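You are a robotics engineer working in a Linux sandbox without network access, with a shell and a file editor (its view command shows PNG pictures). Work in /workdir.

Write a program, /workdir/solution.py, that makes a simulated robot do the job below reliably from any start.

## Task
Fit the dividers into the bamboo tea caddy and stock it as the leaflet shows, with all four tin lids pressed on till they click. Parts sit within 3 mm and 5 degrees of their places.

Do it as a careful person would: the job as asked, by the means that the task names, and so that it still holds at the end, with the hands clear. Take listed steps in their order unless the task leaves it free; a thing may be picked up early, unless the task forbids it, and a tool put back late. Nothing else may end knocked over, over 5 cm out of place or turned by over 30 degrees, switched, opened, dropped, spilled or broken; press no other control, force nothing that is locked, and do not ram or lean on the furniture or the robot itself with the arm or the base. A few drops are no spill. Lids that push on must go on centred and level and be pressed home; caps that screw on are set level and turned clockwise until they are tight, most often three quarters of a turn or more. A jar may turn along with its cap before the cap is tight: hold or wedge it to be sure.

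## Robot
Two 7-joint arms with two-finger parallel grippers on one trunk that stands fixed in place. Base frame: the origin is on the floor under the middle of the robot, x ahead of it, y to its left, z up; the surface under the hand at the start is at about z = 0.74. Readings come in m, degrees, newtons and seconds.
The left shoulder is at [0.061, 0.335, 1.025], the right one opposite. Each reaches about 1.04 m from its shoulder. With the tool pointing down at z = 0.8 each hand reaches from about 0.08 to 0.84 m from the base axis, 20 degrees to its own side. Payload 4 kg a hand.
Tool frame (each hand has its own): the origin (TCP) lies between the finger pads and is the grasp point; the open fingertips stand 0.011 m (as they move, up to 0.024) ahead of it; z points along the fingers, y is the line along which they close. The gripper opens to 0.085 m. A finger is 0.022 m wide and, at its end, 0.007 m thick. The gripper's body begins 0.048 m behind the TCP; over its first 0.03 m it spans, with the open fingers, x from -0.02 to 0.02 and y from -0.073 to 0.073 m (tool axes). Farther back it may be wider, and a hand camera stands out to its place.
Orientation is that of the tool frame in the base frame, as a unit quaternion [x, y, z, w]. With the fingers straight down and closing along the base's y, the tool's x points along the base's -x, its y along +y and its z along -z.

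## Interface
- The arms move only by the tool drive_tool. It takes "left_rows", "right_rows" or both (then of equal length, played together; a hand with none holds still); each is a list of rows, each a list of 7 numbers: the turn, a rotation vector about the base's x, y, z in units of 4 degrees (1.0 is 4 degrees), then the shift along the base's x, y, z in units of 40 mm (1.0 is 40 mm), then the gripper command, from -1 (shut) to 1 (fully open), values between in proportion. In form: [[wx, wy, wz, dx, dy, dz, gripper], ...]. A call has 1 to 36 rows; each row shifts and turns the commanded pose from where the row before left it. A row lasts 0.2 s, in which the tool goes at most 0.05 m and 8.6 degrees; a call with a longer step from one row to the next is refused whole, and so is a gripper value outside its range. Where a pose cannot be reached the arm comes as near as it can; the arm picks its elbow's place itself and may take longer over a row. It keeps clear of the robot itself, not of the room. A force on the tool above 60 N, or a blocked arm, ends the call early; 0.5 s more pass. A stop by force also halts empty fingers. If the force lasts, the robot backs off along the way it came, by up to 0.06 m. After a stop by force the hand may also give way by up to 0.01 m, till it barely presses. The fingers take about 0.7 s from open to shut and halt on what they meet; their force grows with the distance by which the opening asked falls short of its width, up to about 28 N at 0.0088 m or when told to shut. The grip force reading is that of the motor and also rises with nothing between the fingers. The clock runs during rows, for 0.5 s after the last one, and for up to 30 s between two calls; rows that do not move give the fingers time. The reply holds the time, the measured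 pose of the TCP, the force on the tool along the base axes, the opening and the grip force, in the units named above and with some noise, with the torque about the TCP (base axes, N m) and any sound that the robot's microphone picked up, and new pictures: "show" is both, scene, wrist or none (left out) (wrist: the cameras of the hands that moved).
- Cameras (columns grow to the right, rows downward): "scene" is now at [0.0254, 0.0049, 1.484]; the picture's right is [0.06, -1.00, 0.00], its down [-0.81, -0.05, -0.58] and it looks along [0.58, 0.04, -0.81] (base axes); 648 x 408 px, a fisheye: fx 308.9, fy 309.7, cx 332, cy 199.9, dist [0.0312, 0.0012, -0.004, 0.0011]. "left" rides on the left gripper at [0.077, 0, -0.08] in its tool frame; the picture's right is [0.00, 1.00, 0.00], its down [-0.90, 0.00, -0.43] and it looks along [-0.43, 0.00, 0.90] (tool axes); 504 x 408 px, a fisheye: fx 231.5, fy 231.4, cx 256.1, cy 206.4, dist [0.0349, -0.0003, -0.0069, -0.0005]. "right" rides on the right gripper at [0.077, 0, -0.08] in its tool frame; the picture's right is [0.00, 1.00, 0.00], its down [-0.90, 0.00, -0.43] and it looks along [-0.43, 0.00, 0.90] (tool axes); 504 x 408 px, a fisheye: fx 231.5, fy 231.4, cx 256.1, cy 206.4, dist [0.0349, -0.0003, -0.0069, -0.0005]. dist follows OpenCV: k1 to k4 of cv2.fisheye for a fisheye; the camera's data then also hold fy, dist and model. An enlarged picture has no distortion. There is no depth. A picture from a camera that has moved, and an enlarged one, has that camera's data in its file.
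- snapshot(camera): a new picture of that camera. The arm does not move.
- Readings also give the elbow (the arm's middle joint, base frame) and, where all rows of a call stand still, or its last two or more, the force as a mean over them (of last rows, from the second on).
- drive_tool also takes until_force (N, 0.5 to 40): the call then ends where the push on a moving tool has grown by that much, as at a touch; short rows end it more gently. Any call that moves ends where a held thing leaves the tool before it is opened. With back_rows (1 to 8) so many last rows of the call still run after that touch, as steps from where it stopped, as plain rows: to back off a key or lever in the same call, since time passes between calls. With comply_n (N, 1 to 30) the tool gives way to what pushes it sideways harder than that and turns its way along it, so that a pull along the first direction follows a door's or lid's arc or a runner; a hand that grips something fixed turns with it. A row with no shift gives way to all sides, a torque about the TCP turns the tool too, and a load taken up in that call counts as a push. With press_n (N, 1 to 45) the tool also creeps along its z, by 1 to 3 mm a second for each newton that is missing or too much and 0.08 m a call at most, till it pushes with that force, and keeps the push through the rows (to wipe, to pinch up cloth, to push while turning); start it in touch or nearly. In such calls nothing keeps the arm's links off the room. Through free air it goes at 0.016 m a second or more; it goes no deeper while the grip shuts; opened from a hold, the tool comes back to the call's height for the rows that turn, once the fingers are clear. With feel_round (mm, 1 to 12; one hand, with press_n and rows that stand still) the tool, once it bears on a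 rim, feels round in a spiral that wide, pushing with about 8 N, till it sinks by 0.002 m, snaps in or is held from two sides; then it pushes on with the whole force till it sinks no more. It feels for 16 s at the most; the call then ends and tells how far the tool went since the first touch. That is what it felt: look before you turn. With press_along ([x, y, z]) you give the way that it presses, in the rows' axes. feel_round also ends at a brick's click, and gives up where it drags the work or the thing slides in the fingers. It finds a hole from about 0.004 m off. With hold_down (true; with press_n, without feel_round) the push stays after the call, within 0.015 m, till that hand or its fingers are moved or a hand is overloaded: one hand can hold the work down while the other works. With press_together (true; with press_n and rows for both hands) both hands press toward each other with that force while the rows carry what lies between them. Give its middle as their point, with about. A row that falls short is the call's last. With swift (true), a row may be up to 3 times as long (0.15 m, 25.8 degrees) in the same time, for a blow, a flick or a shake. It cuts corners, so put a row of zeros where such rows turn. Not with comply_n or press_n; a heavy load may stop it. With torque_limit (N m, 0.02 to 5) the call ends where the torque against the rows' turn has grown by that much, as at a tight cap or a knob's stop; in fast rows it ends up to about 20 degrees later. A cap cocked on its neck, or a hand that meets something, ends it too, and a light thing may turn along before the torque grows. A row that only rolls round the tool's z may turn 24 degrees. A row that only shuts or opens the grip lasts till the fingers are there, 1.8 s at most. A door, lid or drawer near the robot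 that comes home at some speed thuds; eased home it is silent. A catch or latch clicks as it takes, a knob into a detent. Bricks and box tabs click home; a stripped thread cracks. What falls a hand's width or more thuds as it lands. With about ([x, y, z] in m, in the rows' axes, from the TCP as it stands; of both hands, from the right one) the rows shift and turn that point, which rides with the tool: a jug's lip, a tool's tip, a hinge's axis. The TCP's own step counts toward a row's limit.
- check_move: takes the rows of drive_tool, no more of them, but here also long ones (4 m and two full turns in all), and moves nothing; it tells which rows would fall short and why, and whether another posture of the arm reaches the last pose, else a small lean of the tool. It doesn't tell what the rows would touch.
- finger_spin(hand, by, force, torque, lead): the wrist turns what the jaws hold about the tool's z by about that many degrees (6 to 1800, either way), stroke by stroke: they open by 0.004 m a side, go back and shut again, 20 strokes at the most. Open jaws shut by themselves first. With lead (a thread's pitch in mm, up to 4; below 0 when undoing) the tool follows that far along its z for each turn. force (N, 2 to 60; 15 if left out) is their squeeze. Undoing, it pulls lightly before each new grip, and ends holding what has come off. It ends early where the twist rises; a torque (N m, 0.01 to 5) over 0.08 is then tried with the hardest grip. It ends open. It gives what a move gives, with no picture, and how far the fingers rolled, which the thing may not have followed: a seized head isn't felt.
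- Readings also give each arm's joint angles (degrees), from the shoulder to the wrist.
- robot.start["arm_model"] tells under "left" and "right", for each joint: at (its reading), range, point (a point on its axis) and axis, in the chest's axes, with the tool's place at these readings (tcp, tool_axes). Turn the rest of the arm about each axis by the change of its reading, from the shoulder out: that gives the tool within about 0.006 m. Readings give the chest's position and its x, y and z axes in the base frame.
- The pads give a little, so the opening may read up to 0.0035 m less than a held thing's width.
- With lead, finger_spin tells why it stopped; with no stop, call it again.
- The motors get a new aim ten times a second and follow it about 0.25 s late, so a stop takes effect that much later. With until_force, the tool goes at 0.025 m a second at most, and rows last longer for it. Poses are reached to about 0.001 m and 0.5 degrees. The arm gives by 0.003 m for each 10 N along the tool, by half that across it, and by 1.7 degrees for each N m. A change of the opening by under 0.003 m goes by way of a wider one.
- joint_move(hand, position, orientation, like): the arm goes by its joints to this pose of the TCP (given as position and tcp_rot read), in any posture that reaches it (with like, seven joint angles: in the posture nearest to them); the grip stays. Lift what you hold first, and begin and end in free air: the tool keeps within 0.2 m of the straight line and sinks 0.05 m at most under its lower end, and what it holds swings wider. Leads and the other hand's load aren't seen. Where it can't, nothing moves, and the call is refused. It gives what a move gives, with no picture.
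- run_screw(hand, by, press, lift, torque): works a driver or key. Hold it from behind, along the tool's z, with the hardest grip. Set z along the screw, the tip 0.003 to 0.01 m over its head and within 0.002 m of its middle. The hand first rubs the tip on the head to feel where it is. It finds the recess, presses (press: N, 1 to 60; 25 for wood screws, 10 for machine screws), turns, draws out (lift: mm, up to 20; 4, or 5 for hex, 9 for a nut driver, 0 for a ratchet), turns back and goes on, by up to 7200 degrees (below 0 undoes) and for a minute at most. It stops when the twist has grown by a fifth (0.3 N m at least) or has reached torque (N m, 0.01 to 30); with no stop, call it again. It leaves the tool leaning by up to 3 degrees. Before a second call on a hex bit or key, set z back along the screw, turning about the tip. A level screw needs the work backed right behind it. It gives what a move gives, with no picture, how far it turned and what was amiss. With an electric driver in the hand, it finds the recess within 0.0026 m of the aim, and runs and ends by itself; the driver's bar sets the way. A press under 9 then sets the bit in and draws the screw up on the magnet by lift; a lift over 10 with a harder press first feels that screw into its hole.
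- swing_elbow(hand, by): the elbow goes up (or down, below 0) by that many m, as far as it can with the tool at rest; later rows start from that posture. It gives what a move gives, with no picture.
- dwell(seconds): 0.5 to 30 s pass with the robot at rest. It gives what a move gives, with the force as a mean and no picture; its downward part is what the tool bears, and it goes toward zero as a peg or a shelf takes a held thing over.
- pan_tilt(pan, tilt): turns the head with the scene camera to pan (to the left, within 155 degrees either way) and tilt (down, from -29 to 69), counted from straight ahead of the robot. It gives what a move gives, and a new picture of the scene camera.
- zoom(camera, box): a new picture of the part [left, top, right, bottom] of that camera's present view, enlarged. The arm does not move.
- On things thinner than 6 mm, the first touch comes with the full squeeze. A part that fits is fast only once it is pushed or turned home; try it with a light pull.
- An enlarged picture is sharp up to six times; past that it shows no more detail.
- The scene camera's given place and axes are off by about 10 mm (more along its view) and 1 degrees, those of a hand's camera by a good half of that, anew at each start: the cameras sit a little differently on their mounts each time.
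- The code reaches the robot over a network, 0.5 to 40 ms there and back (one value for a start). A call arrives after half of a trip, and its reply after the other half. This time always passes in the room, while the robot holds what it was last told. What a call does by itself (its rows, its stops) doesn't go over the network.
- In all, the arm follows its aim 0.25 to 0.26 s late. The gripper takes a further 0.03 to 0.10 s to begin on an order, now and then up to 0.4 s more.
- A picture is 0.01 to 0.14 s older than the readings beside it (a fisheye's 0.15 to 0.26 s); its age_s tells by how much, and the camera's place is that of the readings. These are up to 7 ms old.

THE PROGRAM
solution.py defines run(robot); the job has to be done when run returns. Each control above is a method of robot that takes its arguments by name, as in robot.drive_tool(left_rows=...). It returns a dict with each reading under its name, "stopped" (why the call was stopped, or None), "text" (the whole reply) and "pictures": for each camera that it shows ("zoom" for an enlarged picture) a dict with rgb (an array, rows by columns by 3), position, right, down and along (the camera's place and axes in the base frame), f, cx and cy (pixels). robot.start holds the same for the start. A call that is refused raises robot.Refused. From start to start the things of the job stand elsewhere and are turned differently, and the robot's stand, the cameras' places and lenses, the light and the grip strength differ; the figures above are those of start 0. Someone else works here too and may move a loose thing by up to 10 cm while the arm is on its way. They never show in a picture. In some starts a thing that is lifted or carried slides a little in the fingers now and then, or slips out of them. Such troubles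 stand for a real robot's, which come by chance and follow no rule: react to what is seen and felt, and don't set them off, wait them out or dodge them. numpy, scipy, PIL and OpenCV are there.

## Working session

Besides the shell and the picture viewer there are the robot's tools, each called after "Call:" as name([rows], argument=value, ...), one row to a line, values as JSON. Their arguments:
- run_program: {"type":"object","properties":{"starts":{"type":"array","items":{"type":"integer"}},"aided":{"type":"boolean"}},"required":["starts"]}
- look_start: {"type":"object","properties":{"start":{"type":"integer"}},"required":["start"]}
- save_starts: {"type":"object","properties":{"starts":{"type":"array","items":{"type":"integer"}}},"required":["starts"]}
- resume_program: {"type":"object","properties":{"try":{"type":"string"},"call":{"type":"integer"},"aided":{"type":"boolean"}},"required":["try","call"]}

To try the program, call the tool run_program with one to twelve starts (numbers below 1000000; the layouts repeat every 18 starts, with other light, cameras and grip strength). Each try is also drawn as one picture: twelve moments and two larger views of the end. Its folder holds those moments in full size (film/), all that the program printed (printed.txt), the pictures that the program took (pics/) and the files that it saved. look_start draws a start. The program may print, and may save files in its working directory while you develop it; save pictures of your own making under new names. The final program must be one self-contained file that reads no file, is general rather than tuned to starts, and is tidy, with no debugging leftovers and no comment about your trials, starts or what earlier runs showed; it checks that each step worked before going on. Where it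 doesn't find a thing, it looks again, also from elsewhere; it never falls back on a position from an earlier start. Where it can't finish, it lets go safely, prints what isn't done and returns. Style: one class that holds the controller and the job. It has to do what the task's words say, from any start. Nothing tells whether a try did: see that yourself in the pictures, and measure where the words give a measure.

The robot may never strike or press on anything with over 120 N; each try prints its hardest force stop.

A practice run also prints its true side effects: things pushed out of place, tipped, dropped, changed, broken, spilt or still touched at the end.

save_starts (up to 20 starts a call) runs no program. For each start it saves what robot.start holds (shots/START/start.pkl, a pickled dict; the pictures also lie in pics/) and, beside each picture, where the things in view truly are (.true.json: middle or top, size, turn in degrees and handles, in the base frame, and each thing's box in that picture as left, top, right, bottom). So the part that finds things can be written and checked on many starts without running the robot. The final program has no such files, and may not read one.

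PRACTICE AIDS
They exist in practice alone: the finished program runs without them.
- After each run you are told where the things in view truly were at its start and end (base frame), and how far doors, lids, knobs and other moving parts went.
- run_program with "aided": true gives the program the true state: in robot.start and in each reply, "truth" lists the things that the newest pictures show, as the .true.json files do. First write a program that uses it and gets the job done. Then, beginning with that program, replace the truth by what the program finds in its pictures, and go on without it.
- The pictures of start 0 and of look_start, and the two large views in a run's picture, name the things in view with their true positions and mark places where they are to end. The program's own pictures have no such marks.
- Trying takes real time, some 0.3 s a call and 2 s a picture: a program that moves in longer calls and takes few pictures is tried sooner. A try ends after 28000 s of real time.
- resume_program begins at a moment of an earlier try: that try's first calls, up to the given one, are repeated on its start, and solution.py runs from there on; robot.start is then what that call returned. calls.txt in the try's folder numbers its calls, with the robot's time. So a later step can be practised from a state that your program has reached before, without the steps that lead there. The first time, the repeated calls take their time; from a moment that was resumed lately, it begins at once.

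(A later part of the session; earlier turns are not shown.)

```bash
cd /workdir && ls && cat core.py && cat vis.py
```

```text
__pycache__
col.py
core.py
explore1.py
g2.py
g3.py
geo1.py
geo_leaf.py
mont.py
pics
runs
sheet.py
shots
solution.py
start0
tmp
truth.py
vis.py
import numpy as np, cv2, pickle
from types import SimpleNamespace as NS
from scipy.spatial.transform import Rotation as Rot
from vis import project, mkpic
CAM=np.array([0.077,0,-0.0793]); CAMA=Rot.from_euler('xyz',[-25.5,0,90],degrees=True).as_matrix()
SH={'left':np.array([.06,.33,1.025]),'right':np.array([.06,-.33,1.025])}
def axes(h,l): return Rot.from_euler('z',h,degrees=True).as_matrix()@np.diag([1.,-1,-1])@Rot.from_euler('y',l,degrees=True).as_matrix()
class Core:
    verbose=False
    def __init__(s,r):
        s.r=r; s.last=r.start; s.cmd={}; s.grip={'left':1,'right':1}; s.log=[]
    def pose(s,h): return np.array(s.last[h+'_position']),Rot.from_quat(s.last[h+'_tcp_rot']).as_matrix()
    def home(s,h):
        sg=1 if h=='left' else -1; p=[.3,.62*sg,1.08]
        s.last=s.r.joint_move(hand=h,position=p,orientation=list(Rot.from_matrix(axes(50*sg,0)).as_quat()),like=[-50,15,0,90,0,75,0])
        s.cmd[h]=list(s.pose(h)); s.cur=getattr(s,'cur',{}); s.cur[h]=(np.array(p),50*sg,0); print(h,s.last[h+'_joint angles'],s.last['time_s'])
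    def move(s,h,p,hd,ln,still=3,v=.04,**k):
        p0,h0,l0=s.cur[h]; p=np.array(p,float); w0=p0-.3095*axes(h0,l0)[:,2]; w1=p-.3095*axes(hd,ln)[:,2]
        n=int(max(1,np.ceil((np.linalg.norm(w1-w0)+.31*np.radians(abs(ln-l0)+abs(hd-h0)*np.sin(np.radians(max(abs(ln),abs(l0))))))/v),np.ceil(np.hypot(hd-h0,ln-l0)/8)))
        rows=[]; c=s.cmd[h]
        for t in np.arange(1,n+1)/n:
            R=axes(h0+t*(hd-h0),l0+t*(ln-l0)); d=np.round(w0+t*(w1-w0)+.3095*R[:,2]-c[0],4); w=np.round(Rot.from_matrix(R@c[1].T).as_rotvec(degrees=True),1)
            c[:]=[c[0]+d,Rot.from_rotvec(w,degrees=True).as_matrix()@c[1]]; rows.append([*(w/4),*(d/.04),s.grip[h]])
        rows+=[[0,0,0,0,0,0,s.grip[h]]]*still
        for i in range(0,len(rows),36): s.last=s.r.drive_tool(**{h+'_rows':rows[i:i+36]},**k)
        s.cur[h]=(p,hd,ln); e=s.pose(h)[0]-p
        if s.verbose: print(h,np.round(p,3),round(hd),round(ln),'err',np.round(e*1e3,1),s.last[h+'_joint angles'],s.last['stopped'] or '')
    def keep(s,P,cam,tag):
        s.log.append(dict(tag=tag,cam=cam,pic=P,tool=s.pose(cam) if cam!='scene' else None,gap=s.last.get(cam+'_finger_gap'))); return P
    def zoom(s,cam,X,tag):
        if cam=='scene': P=mkpic(s.scene)
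        else:
            P=mkpic(s.r.start['pictures'][cam]); p,R=s.pose(cam); P.pos=p+R@CAM; P.A=R@CAMA
        uv=project(P,np.array(X)); H,W=P.rgb.shape[:2]; lo=np.maximum(uv.min(0)-3,0); hi=np.minimum(uv.max(0)+3,[W,H])
        r=s.r.zoom(camera=cam,box=[int(lo[0]),int(lo[1]),int(hi[0]),int(hi[1])]); return s.keep(r['pictures']['zoom'],cam,tag)
    def snap(s,cam,tag): return s.keep(s.r.snapshot(camera=cam)['pictures'][cam],cam,tag)
    def inreach(s,h,p,hd,ln,lim=.72):
        w=np.array(p)-.3095*axes(hd,ln)[:,2]-SH[h]; r=np.hypot(*w[:2]); m=np.sqrt(lim**2-w[2]**2)
        return np.array(p)-np.r_[w[:2]*max(0,1-m/r),0]
def ball(c,r): return np.array(c)+r*np.vstack([np.eye(3),-np.eye(3)])
def boxpts(c,size,yaw):
    return np.array([[a,b,d] for a in(-.5,0,.5) for b in(-.5,0,.5) for d in(-.5,.5)])*size@Rot.from_euler('z',yaw,degrees=True).as_matrix().T+c
import numpy as np, cv2, json, glob
from types import SimpleNamespace as NS
from scipy.spatial.transform import Rotation as Rot
from scipy.optimize import least_squares
from PIL import Image
def mkpic(P):
    return NS(rgb=np.asarray(P['rgb']).astype(np.float32),pos=np.array(P['position'],float),A=Rot.from_matrix(np.array([P['right'],P['down'],P['along']]).T).as_matrix(),
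      f=np.array([P['f'],P.get('fy',P['f'])]),c=np.array([P['cx'],P['cy']]),dist=P.get('dist') if P.get('model')=='fisheye' else None)
def load(fn):
    P=json.load(open(fn[:-4]+'.json')); P['rgb']=np.array(Image.open(fn).convert('RGB')); return mkpic(P)
def project(p,X,m=np.zeros(9)):
    A=p.A@Rot.from_rotvec(m[:3]).as_matrix(); v=(X-p.pos-p.A@m[3:6])@A
    if p.dist is None: xy=v[...,:2]/v[...,2:]
    else:
        n=np.hypot(v[...,0],v[...,1])+1e-12; th=np.arctan2(n,v[...,2]); k=p.dist
        xy=v[...,:2]*(th*(1+k[0]*th**2+k[1]*th**4+k[2]*th**6+k[3]*th**8)/n)[...,None]
    return xy*p.f*(1+m[6])+p.c+m[7:9]
def samp(img,uv):
    sh=uv.shape[:-1]; u=uv.reshape(sh[0],-1,2).astype(np.float32)
    return cv2.remap(img,u[...,0],u[...,1],cv2.INTER_LINEAR,borderMode=cv2.BORDER_REPLICATE).reshape(*sh,-1)
def measure(p,X,T,m,reach):
    uv=project(p,X,m); t=project(p,X+T*1e-4,m)-uv; t/=np.linalg.norm(t,axis=1,keepdims=True); n=t[:,::-1]*[1,-1]
    s=np.arange(-reach-1.5,reach+1.6,.5)
    pr=samp(p.rgb,uv[:,None,None]+s[None,:,None,None]*n[:,None,None]+np.array([-2,-1,0,1,2])[None,None,:,None]*t[:,None,None]).mean(2)
    g=np.linalg.norm(pr[:,4:]-pr[:,:-4],axis=2); s=s[2:-2]
    pk=(g[:,1:-1]>=g[:,2:])&(g[:,1:-1]>g[:,:-2])
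    sc=pk*g[:,1:-1]*np.exp(-.5*(s[1:-1]/reach*1.5)**2); i=sc.argmax(1)+1; k=np.arange(len(X))
    a,b,c=g[k,i-1],g[k,i],g[k,i+1]; d=s[i]+.25*(a-c)/np.minimum(a-2*b+c,-1e-6)
    H,W=p.rgb.shape[:2]
    ok=(sc.max(1)>8)&(uv>reach+3).all(1)&(uv<[W-reach-3,H-reach-3]).all(1)&(samp(p.rgb,uv[:,None])[:,0].max(1)>45)
    return uv+d[:,None]*n,n,ok
def ortho(p,m,O,ex,ey,w,h,res):
    a,b=np.meshgrid(np.arange(-w/2,w/2+1e-9,res),np.arange(h/2,-h/2-1e-9,-res))
    uv=project(p,O+a[...,None]*ex+b[...,None]*ey,m).astype(np.float32)
    return cv2.remap(p.rgb,uv[...,0],uv[...,1],cv2.INTER_CUBIC).clip(0,255).astype(np.uint8)
def rz(a): return Rot.from_euler('z',a).as_matrix()
def rect(hx,hy,z,step=.004,inset=.004):
    X=[];T=[]
    for s in(1,-1):
        for x in np.linspace(-hx+inset,hx-inset,int(2*hx/step)): X.append([x,s*hy,z]);T.append([1,0,0])
        for y in np.linspace(-hy+inset,hy-inset,int(2*hy/step)): X.append([s*hx,y,z]);T.append([0,1,0])
    return np.array(X),np.array(T,float)
```

```bash
cd /workdir && cat solution.py && cat truth.py && cat geo1.py && cat mont.py
```

```text
import sys; sys.path.insert(0,'/workdir')
from core import *
class Tap:
    def __init__(s,r): s.r=r; s.seen=[]; s.start=r.start; s.Refused=r.Refused
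    def __getattr__(s,n):
        def f(**k):
            o=getattr(s.r,n)(**k)
            for t in o.get('truth') or []:
                if t not in s.seen: s.seen.append(t)
            return o
        return f
def run(robot):
    robot=Tap(robot); x=Core(robot); T={t['name']:t for t in robot.start['truth']}
    x.home('left'); x.home('right')
    r=robot.pan_tilt(pan=0,tilt=48); robot.dwell(seconds=.5); x.scene=x.snap('scene','scene')
    c=T['bamboo tea caddy']; C=np.array(c['centre'])+[0,0,.02]; B=boxpts(c['centre'],np.array(c['size'])+[.03,.03,0],c['yaw'])
    x.zoom('scene',B,'scenecaddy')
    for h in('left','right'):
        sg=1 if h=='left' else -1
        az=np.degrees(np.arctan2(*(C-SH[h])[1::-1]))
        for y,xx in[(.5,.42),(.48,.74),(.16,.74),(.16,.42)]:
            x.move(h,x.inreach(h,[xx,y*sg,1.04],0,25),0,25); x.snap(h,'survey')
        for dh,ln,ds in[(-100,5,.27),(-40,20,.32),(0,35,.26),(40,0,.3),(100,10,.26)]:
            R=axes(az+dh,ln); d=R@np.array([-np.sin(.25),0,np.cos(.25)])
            p=C-ds*d-R@CAM; p[2]=max(p[2],.94); p=x.inreach(h,p,az+dh,ln)
            x.move(h,p,az+dh,ln); x.zoom(h,B,'caddy')
        x.move(h,[.3,.62*sg,1.08],50*sg,0)
    pickle.dump(dict(log=x.log,truth=robot.seen),open('log.pkl','wb'))
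import json,sys
def truth(s):
    T=[]
    for c in ('scene','left','right'):
        for t in json.load(open(f'shots/{s}/pics/000_{c}.true.json'))['things']:
            if not any(u['name']==t['name'] and u['centre']==t['centre'] for u in T): T.append(t)
    return sorted(T,key=lambda t:t['name'])
if __name__=='__main__':
    for s in range(18):
        print(s,' | '.join(f"{''.join(w[:3] for w in t['name'].split()[:2])} {t['centre'][0]:.3f},{t['centre'][1]:.3f},{t['foot_top_z'][0]:.3f} {t['yaw']:.0f}" for t in truth(s)))
    print({(t['name'],tuple(t['size'])) for s in range(18) for t in truth(s)})
from vis import *
import pickle,sys
U,T=rect(1,1,0,2/40,.04); 
def pts(q):
    X=np.vstack([U*[q[4],q[5],1],U*[q[6],q[7],1]]); R=rz(q[3]); return X@R.T+q[:3],np.vstack([T,T])@R.T
for run,c,yaw in[('008_start0',[.618,.154],-91),('008_start6',[.501,.108],123)]:
  L=pickle.load(open(f'runs/{run}/log.pkl','rb'))
  for h in('left','right'):
    ps=[mkpic(l['pic']) for l in L if l['tag']=='caddy' and l['cam']==h]
    a=np.radians(yaw); q=np.array([c[0]-.027*np.cos(a),c[1]-.027*np.sin(a),.784,a,.146,.0765,.135,.066]); m=np.zeros(9)
    for it,mm in enumerate([7,6,5,4,3,2,1.5,1,1]):
        X,TT=pts(q); obs=[measure(p,X,TT,m,max(2,mm*1e-3*p.f[0]/.3)) for p in ps]
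        def res(v,split=False):
            X,_=pts(v[:8]); r=[((project(p,X,v[8:])-u)*n).sum(1)[ok]*300/p.f[0] for p,(u,n,ok) in zip(ps,obs)]
            return r if split else np.concatenate(r+[v[8:14]/.01*.3,v[14:]/[.0001 if it<7 else .02,.01 if it<7 else 2,.01 if it<7 else 2],(v[4:8]-[.146,.0765,.135,.066])*(1e5 if it<4 else 0)])
        s=least_squares(res,np.r_[q,m],loss='cauchy',f_scale=max(.2,mm/5),x_scale=.001); q,m=s.x[:8],s.x[8:]
        if it in(6,8): print(run,h,np.round(q[:3],4),np.degrees(q[3]).round(3),(q[4:]*2e3).round(2),np.degrees(m[:3]).round(2),(m[3:6]*1e3).round(2),m[6:].round(4),np.median(np.abs(s.fun)).round(3))
    print([round(float(np.median(np.abs(r))),2) for r in res(s.x,True)])
    pickle.dump((q,m),open(f'tmp/cal_{run}_{h}.pkl','wb'))
import sys,numpy as np
from PIL import Image, ImageDraw
def mont(files,out,cols=2,scale=1.0):
    ims=[Image.open(f).convert('RGB') for f in files]
    if scale!=1: ims=[i.resize((int(i.width*scale),int(i.height*scale)),Image.LANCZOS) for i in ims]
    w=max(i.width for i in ims);h=max(i.height for i in ims)
    rows=(len(ims)+cols-1)//cols
    M=Image.new('RGB',(w*cols,h*rows))
    for k,i in enumerate(ims):
        ImageDraw.Draw(i).text((3,3),files[k].split('/')[-1],fill=(255,255,0))
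        M.paste(i,(w*(k%cols),h*(k//cols)))
    M.save(out)
if __name__=='__main__':
    mont(sys.argv[4:],sys.argv[1],int(sys.argv[2]),float(sys.argv[3]))
```

View /workdir/start0/pics/000_scene.png

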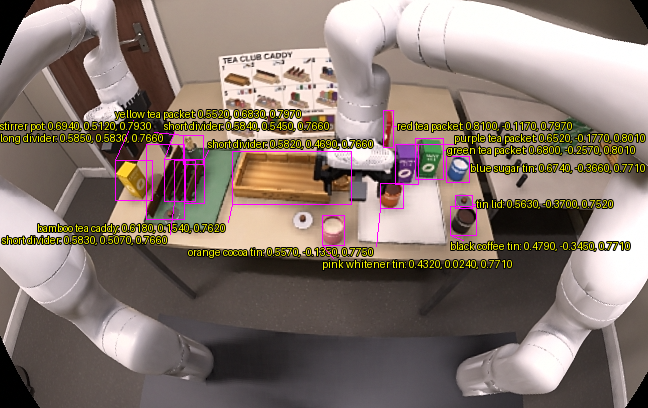

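```bash
cd /workdir && python3 truth.py | cut -c1-520 && ls runs runs/011_start1 runs/011_start1/pics && cat runs/011_start1/calls.txt | head -60
```

```text
0 bamtea 0.618,0.154,0.740 -91 | blacof 0.479,-0.345,0.740 -95 | blusug 0.674,-0.366,0.740 121 | gretea 0.680,-0.257,0.744 -90 | londiv 0.585,0.583,0.744 -2 | oracoc 0.557,-0.135,0.744 39 | pinwhi 0.432,0.024,0.740 -126 | purtea 0.652,-0.177,0.744 -85 | redtea 0.810,-0.117,0.740 1 | shodiv 0.584,0.545,0.744 -92 | shodiv 0.583,0.507,0.744 -92 | shodiv 0.582,0.469,0.744 -92 | stipot 0.694,0.512,0.744 -76 | tinlid 0.797,-0.276,0.740 -25 | tinlid 0.563,-0.370,0.740 -179 | yeltea 0.552,0.683,0.740 -14
1 bamtea 0.677,0.020,0.740 -96 | blacof 0.593,-0.298,0.744 158 | blusug 0.688,-0.318,0.744 -165 | gretea 0.870,-0.429,0.740 -79 | londiv 0.597,0.448,0.744 1 | oracoc 0.491,-0.392,0.744 -79 | pinwhi 0.727,-0.527,0.740 160 | purtea 0.720,-0.230,0.744 -90 | redtea 0.518,0.009,0.740 0 | shodiv 0.598,0.410,0.744 -89 | shodiv 0.599,0.372,0.744 -89 | shodiv 0.600,0.334,0.744 -89 | stipot 0.812,0.316,0.740 -87 | tinlid 0.499,-0.544,0.740 18 | tinlid 0.484,-0.279,0.744 103 | yeltea 0.686,0.277,0.744 -130
2 bamtea 0.698,0.031,0.740 -86 | blacof 0.681,-0.396,0.744 -90 | blusug 0.605,-0.485,0.740 -152 | gretea 0.778,-0.491,0.740 73 | londiv 0.631,0.472,0.744 -1 | oracoc 0.848,-0.253,0.740 -82 | pinwhi 0.496,-0.282,0.744 117 | purtea 0.723,-0.219,0.744 -90 | redtea 0.509,-0.085,0.740 -108 | shodiv 0.630,0.434,0.744 -91 | shodiv 0.630,0.396,0.744 -91 | shodiv 0.630,0.358,0.744 -91 | stipot 0.560,0.156,0.740 14 | tinlid 0.474,0.002,0.740 -108 | tinlid 0.478,0.108,0.740 12 | yeltea 0.619,0.301,0.744 148
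3 bamtea 0.627,0.152,0.740 -90 | blacof 0.624,-0.381,0.740 60 | blusug 0.485,0.154,0.740 -45 | gretea 0.579,-0.089,0.744 75 | londiv 0.578,0.581,0.744 -3 | oracoc 0.532,-0.226,0.744 92 | pinwhi 0.532,-0.382,0.740 -173 | purtea 0.909,-0.124,0.740 -172 | redtea 0.691,-0.189,0.744 94 | shodiv 0.576,0.543,0.744 -93 | shodiv 0.574,0.505,0.744 -93 | shodiv 0.573,0.467,0.744 -93 | stipot 0.553,0.429,0.744 164 | tinlid 0.756,-0.364,0.740 42 | tinlid 0.454,0.037,0.740 -168 | yeltea 0.687,0.395,0.744 -93
4 bamtea 0.647,0.073,0.740 -92 | blacof 0.577,-0.349,0.744 -91 | blusug 0.579,-0.183,0.744 -91 | gretea 0.603,-0.445,0.740 2 | londiv 0.601,0.517,0.744 7 | oracoc 0.631,-0.274,0.744 -79 | pinwhi 0.499,-0.070,0.740 2 | purtea 0.788,-0.491,0.740 -123 | redtea 0.939,-0.294,0.740 70 | shodiv 0.606,0.480,0.744 -83 | shodiv 0.611,0.442,0.744 -83 | shodiv 0.616,0.404,0.744 -83 | stipot 0.776,0.155,0.740 -125 | tinlid 0.501,-0.464,0.740 -82 | tinlid 0.485,-0.218,0.744 25 | yeltea 0.666,0.359,0.744 -159
5 bamtea 0.531,-0.005,0.740 -2 | blacof 0.385,-0.137,0.740 -16 | blusug 0.676,-0.148,0.740 -6 | gretea 0.749,-0.306,0.740 -139 | londiv 0.518,0.451,0.744 1 | oracoc 0.573,-0.139,0.740 76 | pinwhi 0.409,-0.388,0.744 40 | purtea 0.621,-0.266,0.744 85 | redtea 0.509,-0.354,0.744 -9 | shodiv 0.519,0.413,0.744 -89 | shodiv 0.520,0.375,0.744 -89 | shodiv 0.521,0.337,0.744 -89 | stipot 0.797,0.312,0.740 -165 | tinlid 0.604,-0.489,0.740 72 | tinlid 0.408,-0.237,0.744 -90 | yeltea 0.599,0.269,0.744 -160
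6 bamtea 0.501,0.108,0.740 123 | blacof 0.572,-0.416,0.740 -101 | blusug 0.536,-0.176,0.744 -82 | gretea 0.719,-0.426,0.740 -89 | londiv 0.525,0.538,0.744 0 | oracoc 0.506,-0.285,0.744 164 | pinwhi 0.408,-0.303,0.744 -90 | purtea 0.804,-0.321,0.740 149 | redtea 0.637,-0.177,0.744 -107 | shodiv 0.525,0.500,0.744 -90 | shodiv 0.525,0.462,0.744 -90 | shodiv 0.525,0.424,0.744 -90 | stipot 0.507,0.350,0.744 -124 | tinlid 0.408,-0.220,0.744 -90 | tinlid 0.408,-0.137,0.744 -90 | yeltea 0.641,0.435,0.744 -180
7 bamtea 0.593,0.052,0.740 -91 | blacof 0.461,-0.216,0.744 -94 | blusug 0.695,-0.178,0.744 86 | gretea 0.842,-0.333,0.740 19 | londiv 0.575,0.488,0.744 0 | oracoc 0.564,-0.230,0.744 -23 | pinwhi 0.682,-0.460,0.740 -1 | purtea 0.838,-0.215,0.740 -110 | redtea 0.635,-0.333,0.744 -4 | shodiv 0.575,0.450,0.744 -90 | shodiv 0.575,0.412,0.744 -90 | shodiv 0.575,0.374,0.744 -90 | stipot 0.430,0.188,0.740 -174 | tinlid 0.560,-0.446,0.740 17 | tinlid 0.414,-0.092,0.740 97 | yeltea 0.522,0.603,0.740 -157
8 bamtea 0.622,0.108,0.740 -86 | blacof 0.579,-0.164,0.744 -122 | blusug 0.541,-0.409,0.740 -55 | gretea 0.627,-0.291,0.744 35 | londiv 0.570,0.550,0.744 -1 | oracoc 0.463,-0.130,0.744 0 | pinwhi 0.538,-0.311,0.744 -3 | purtea 0.676,-0.160,0.744 -145 | redtea 0.422,-0.027,0.740 171 | shodiv 0.570,0.512,0.744 -91 | shodiv 0.569,0.474,0.744 -91 | shodiv 0.568,0.436,0.744 -91 | stipot 0.530,0.357,0.744 -37 | tinlid 0.458,-0.220,0.744 -90 | tinlid 0.454,0.072,0.740 -75 | yeltea 0.685,0.367,0.744 -91
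9 bamtea 0.470,0.048,0.740 167 | blacof 0.400,-0.529,0.740 40 | blusug 0.487,-0.127,0.740 -17 | gretea 0.760,-0.349,0.740 -62 | londiv 0.475,0.438,0.744 0 | oracoc 0.447,-0.279,0.744 -86 | pinwhi 0.311,-0.152,0.740 -53 | purtea 0.591,-0.526,0.740 179 | redtea 0.423,-0.392,0.744 92 | shodiv 0.475,0.400,0.744 -90 | shodiv 0.475,0.362,0.744 -90 | shodiv 0.475,0.324,0.744 -90 | stipot 0.794,0.359,0.740 -85 | tinlid 0.346,-0.318,0.744 -177 | tinlid 0.358,-0.237,0.744 -90 | yeltea 0.593,0.257,0.744 -90
10 bamtea 0.641,0.152,0.740 -82 | blacof 0.595,-0.253,0.744 -90 | blusug 0.526,-0.081,0.744 -83 | gretea 0.651,-0.153,0.744 60 | londiv 0.609,0.580,0.744 0 | oracoc 0.909,-0.165,0.740 165 | pinwhi 0.595,-0.360,0.740 65 | purtea 0.702,-0.245,0.744 -14 | redtea 0.746,-0.152,0.744 -165 | shodiv 0.609,0.542,0.744 -90 | shodiv 0.609,0.504,0.744 -90 | shodiv 0.609,0.466,0.744 -90 | stipot 0.684,0.690,0.740 -11 | tinlid 0.511,-0.237,0.744 -24 | tinlid 0.706,-0.378,0.740 -179 | yeltea 0.869,0.494,0.740 -24
11 bamtea 0.502,-0.001,0.740 -91 | blacof 0.769,-0.360,0.740 77 | blusug 0.343,-0.061,0.740 -46 | gretea 0.515,-0.387,0.744 161 | londiv 0.446,0.446,0.744 0 | oracoc 0.437,-0.281,0.744 -113 | pinwhi 0.674,-0.527,0.740 -47 | purtea 0.557,-0.238,0.744 50 | redtea 0.430,-0.396,0.744 -7 | shodiv 0.446,0.408,0.744 -90 | shodiv 0.445,0.370,0.744 -90 | shodiv 0.445,0.332,0.744 -90 | stipot 0.625,0.145,0.740 83 | tinlid 0.347,-0.313,0.744 102 | tinlid 0.358,-0.237,0.744 -90 | yeltea 0.326,0.363,0.744 -105
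12 bamtea 0.637,0.009,0.740 -87 | blacof 0.545,-0.403,0.744 -90 | blusug 0.841,-0.324,0.740 88 | gretea 0.695,-0.407,0.744 -5 | londiv 0.568,0.431,0.744 1 | oracoc 0.531,-0.263,0.744 115 | pinwhi 0.463,-0.366,0.744 -48 | purtea 0.828,-0.474,0.740 16 | redtea 0.660,-0.262,0.744 -119 | shodiv 0.569,0.394,0.744 -89 | shodiv 0.570,0.356,0.744 -89 | shodiv 0.571,0.318,0.744 -89 | stipot 0.509,0.031,0.740 166 | tinlid 0.494,-0.521,0.740 -76 | tinlid 0.490,-0.143,0.740 -14 | yeltea 0.643,0.260,0.744 120
13 bamtea 0.568,0.004,0.740 -92 | blacof 0.523,-0.365,0.744 -139 | blusug 0.386,-0.031,0.740 69 | gretea 0.863,-0.274,0.740 21 | londiv 0.553,0.463,0.744 0 | oracoc 0.529,-0.270,0.744 21 | pinwhi 0.721,-0.517,0.740 147 | purtea 0.430,-0.315,0.744 91 | redtea 0.630,-0.320,0.744 -90 | shodiv 0.553,0.425,0.744 -90 | shodiv 0.553,0.387,0.744 -90 | shodiv 0.553,0.349,0.744 -90 | stipot 0.412,0.186,0.740 -93 | tinlid 0.500,-0.531,0.740 31 | tinlid 0.408,-0.237,0.744 -90 | yeltea 0.671,0.282,0.744 -90
14 bamtea 0.525,0.119,0.740 -176 | blacof 0.720,-0.189,0.740 -35 | blusug 0.666,-0.422,0.740 -3 | gretea 0.498,-0.195,0.744 -100 | londiv 0.521,0.557,0.744 5 | oracoc 0.522,-0.040,0.740 56 | pinwhi 0.456,-0.412,0.740 -165 | purtea 0.670,-0.057,0.740 -84 | redtea 0.581,-0.177,0.744 -176 | shodiv 0.524,0.519,0.744 -85 | shodiv 0.527,0.481,0.744 -85 | shodiv 0.531,0.443,0.744 -85 | stipot 0.525,0.397,0.744 120 | tinlid 0.436,-0.304,0.744 179 | tinlid 0.403,-0.022,0.740 73 | yeltea 0.498,0.259,0.740 1
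15 bamtea 0.660,0.060,0.740 -90 | blacof 0.741,-0.356,0.744 26 | blusug 0.820,-0.209,0.740 140 | gretea 0.515,-0.342,0.744 163 | londiv 0.639,0.519,0.744 -3 | oracoc 0.545,-0.465,0.740 94 | pinwhi 0.638,-0.488,0.740 -100 | purtea 0.783,0.082,0.740 88 | redtea 0.704,-0.262,0.744 -173 | shodiv 0.637,0.481,0.744 -93 | shodiv 0.635,0.443,0.744 -93 | shodiv 0.633,0.405,0.744 -93 | stipot 0.591,0.323,0.744 144 | tinlid 0.500,-0.195,0.744 173 | tinlid 0.487,-0.051,0.740 132 | yeltea 0.673,0.338,0.744 -87
16 bamtea 0.590,-0.038,0.740 -93 | blacof 0.488,-0.541,0.740 8 | blusug 0.598,-0.462,0.744 90 | gretea 0.688,-0.392,0.744 -180 | londiv 0.575,0.388,0.744 0 | oracoc 0.592,-0.379,0.744 66 | pinwhi 0.726,-0.557,0.740 -160 | purtea 0.680,-0.283,0.744 -90 | redtea 0.807,-0.416,0.740 166 | shodiv 0.575,0.350,0.744 -90 | shodiv 0.575,0.312,0.744 -90 | shodiv 0.575,0.274,0.744 -90 | stipot 0.701,0.444,0.740 15 | tinlid 0.551,-0.284,0.744 -165 | tinlid 0.448,-0.180,0.740 97 | yeltea 0.648,0.217,0.744 -157
17 bamtea 0.699,0.062,0.740 -88 | blacof 0.605,-0.483,0.740 -164 | blusug 0.956,-0.231,0.740 -154 | gretea 0.663,-0.323,0.744 28 | londiv 0.649,0.518,0.744 4 | oracoc 0.553,-0.040,0.740 -132 | pinwhi 0.552,-0.278,0.744 10 | purtea 0.777,-0.246,0.744 81 | redtea 0.777,-0.435,0.740 -62 | shodiv 0.652,0.480,0.744 -86 | shodiv 0.655,0.442,0.744 -86 | shodiv 0.658,0.404,0.744 -86 | stipot 0.824,0.017,0.740 -97 | tinlid 0.551,-0.202,0.744 -90 | tinlid 0.693,-0.457,0.740 90 | yeltea 0.698,0.340,0.744 121
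{('pink whitener tin', (0.057, 0.057, 0.062)), ('tin lid', (0.057, 0.057, 0.023)), ('orange cocoa tin', (0.057, 0.057, 0.062)), ('long divider', (0.278, 0.005, 0.044)), ('bamboo tea caddy', (0.348, 0.153, 0.044)), ('purple tea packet', (0.056, 0.056, 0.115)), ('stirrer pot', (0.04, 0.04, 0.098)), ('red tea packet', (0.056, 0.056, 0.115)), ('yellow tea packet', (0.056, 0.056, 0.115)), ('blue sugar tin', (0.057, 0.057, 0.062)), ('black coffee tin', (0.057, 0.057, 0.062)), ('green tea packet', (0.056, 0.056, 0.115)), 
runs:
002_start0
003_start0
004_start0
005_start0
006_start0
007_start0
008_start0
008_start6
009_start6
010_start3
010_start6
011_start1
011_start11
011_start13
011_start14
011_start15
011_start16
011_start17
011_start2
011_start4
011_start5
011_start7
011_start9

runs/011_start1:
calls.txt
film
film.png
log.pkl
pics
printed.txt
solution.py

runs/011_start1/pics:
000_left.json
000_left.png
000_right.json
000_right.png
000_scene.json
000_scene.png
005_scene.json
005_scene.png
007_scene.json
007_scene.png
008_zoom.json
008_zoom.png
010_left.json
010_left.png
013_left.json
013_left.png
015_left.json
015_left.png
018_left.json
018_left.png
021_zoom.json
021_zoom.png
023_zoom.json
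023_zoom.png
026_zoom.json
026_zoom.png
028_zoom.json
028_zoom.png
031_zoom.json
031_zoom.png
035_right.json
035_right.png
038_right.json
038_right.png
040_right.json
040_right.png
043_right.json
043_right.png
045_zoom.json
045_zoom.png
048_zoom.json
048_zoom.png
050_zoom.json
050_zoom.png
053_zoom.json
053_zoom.png
055_zoom.json
055_zoom.png
1 8.0 s joint_move
2 15.9 s joint_move
3 17.0 s pan_tilt
4 18.0 s dwell
5 18.1 s snapshot
6 18.1 s zoom
7 21.2 s drive_tool
8 21.2 s snapshot
9 24.1 s drive_tool
10 24.1 s snapshot
11 26.9 s drive_tool
12 26.9 s snapshot
13 29.6 s drive_tool
14 29.6 s snapshot
15 34.9 s drive_tool
16 34.9 s zoom
17 37.8 s drive_tool
18 37.8 s zoom
19 41.2 s drive_tool
20 41.2 s zoom
21 45.3 s drive_tool
22 45.3 s zoom
23 48.0 s drive_tool
24 48.0 s zoom
25 53.4 s drive_tool
26 56.5 s drive_tool
27 56.5 s snapshot
28 59.5 s drive_tool
29 59.5 s snapshot
30 62.2 s drive_tool
31 62.2 s snapshot
32 64.9 s drive_tool
33 64.9 s snapshot
34 69.5 s drive_tool
35 69.5 s zoom
36 72.2 s drive_tool
37 72.2 s zoom
38 75.5 s drive_tool
39 75.5 s zoom
40 79.7 s drive_tool
41 79.7 s zoom
42 82.4 s drive_tool
43 82.4 s zoom
44 88.1 s drive_tool
```

```bash
cd /workdir && P=runs/011_start17/pics; ls $P | grep png | tr '\n' ' '; python3 mont.py tmp/a.png 3 1 $(ls $P/0[1-9]*_left.png $P/0[1-9]*_right.png) $P/007_scene.png; python3 mont.py tmp/b.png 4 0.8 $(ls $P/*_zoom.png)
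```

```text
000_left.png 000_right.png 000_scene.png 005_scene.png 007_scene.png 008_zoom.png 010_left.png 013_left.png 015_left.png 018_left.png 021_zoom.png 023_zoom.png 026_zoom.png 028_zoom.png 031_zoom.png 035_right.png 038_right.png 040_right.png 043_right.png 045_zoom.png 048_zoom.png 050_zoom.png 053_zoom.png 055_zoom.png 
```

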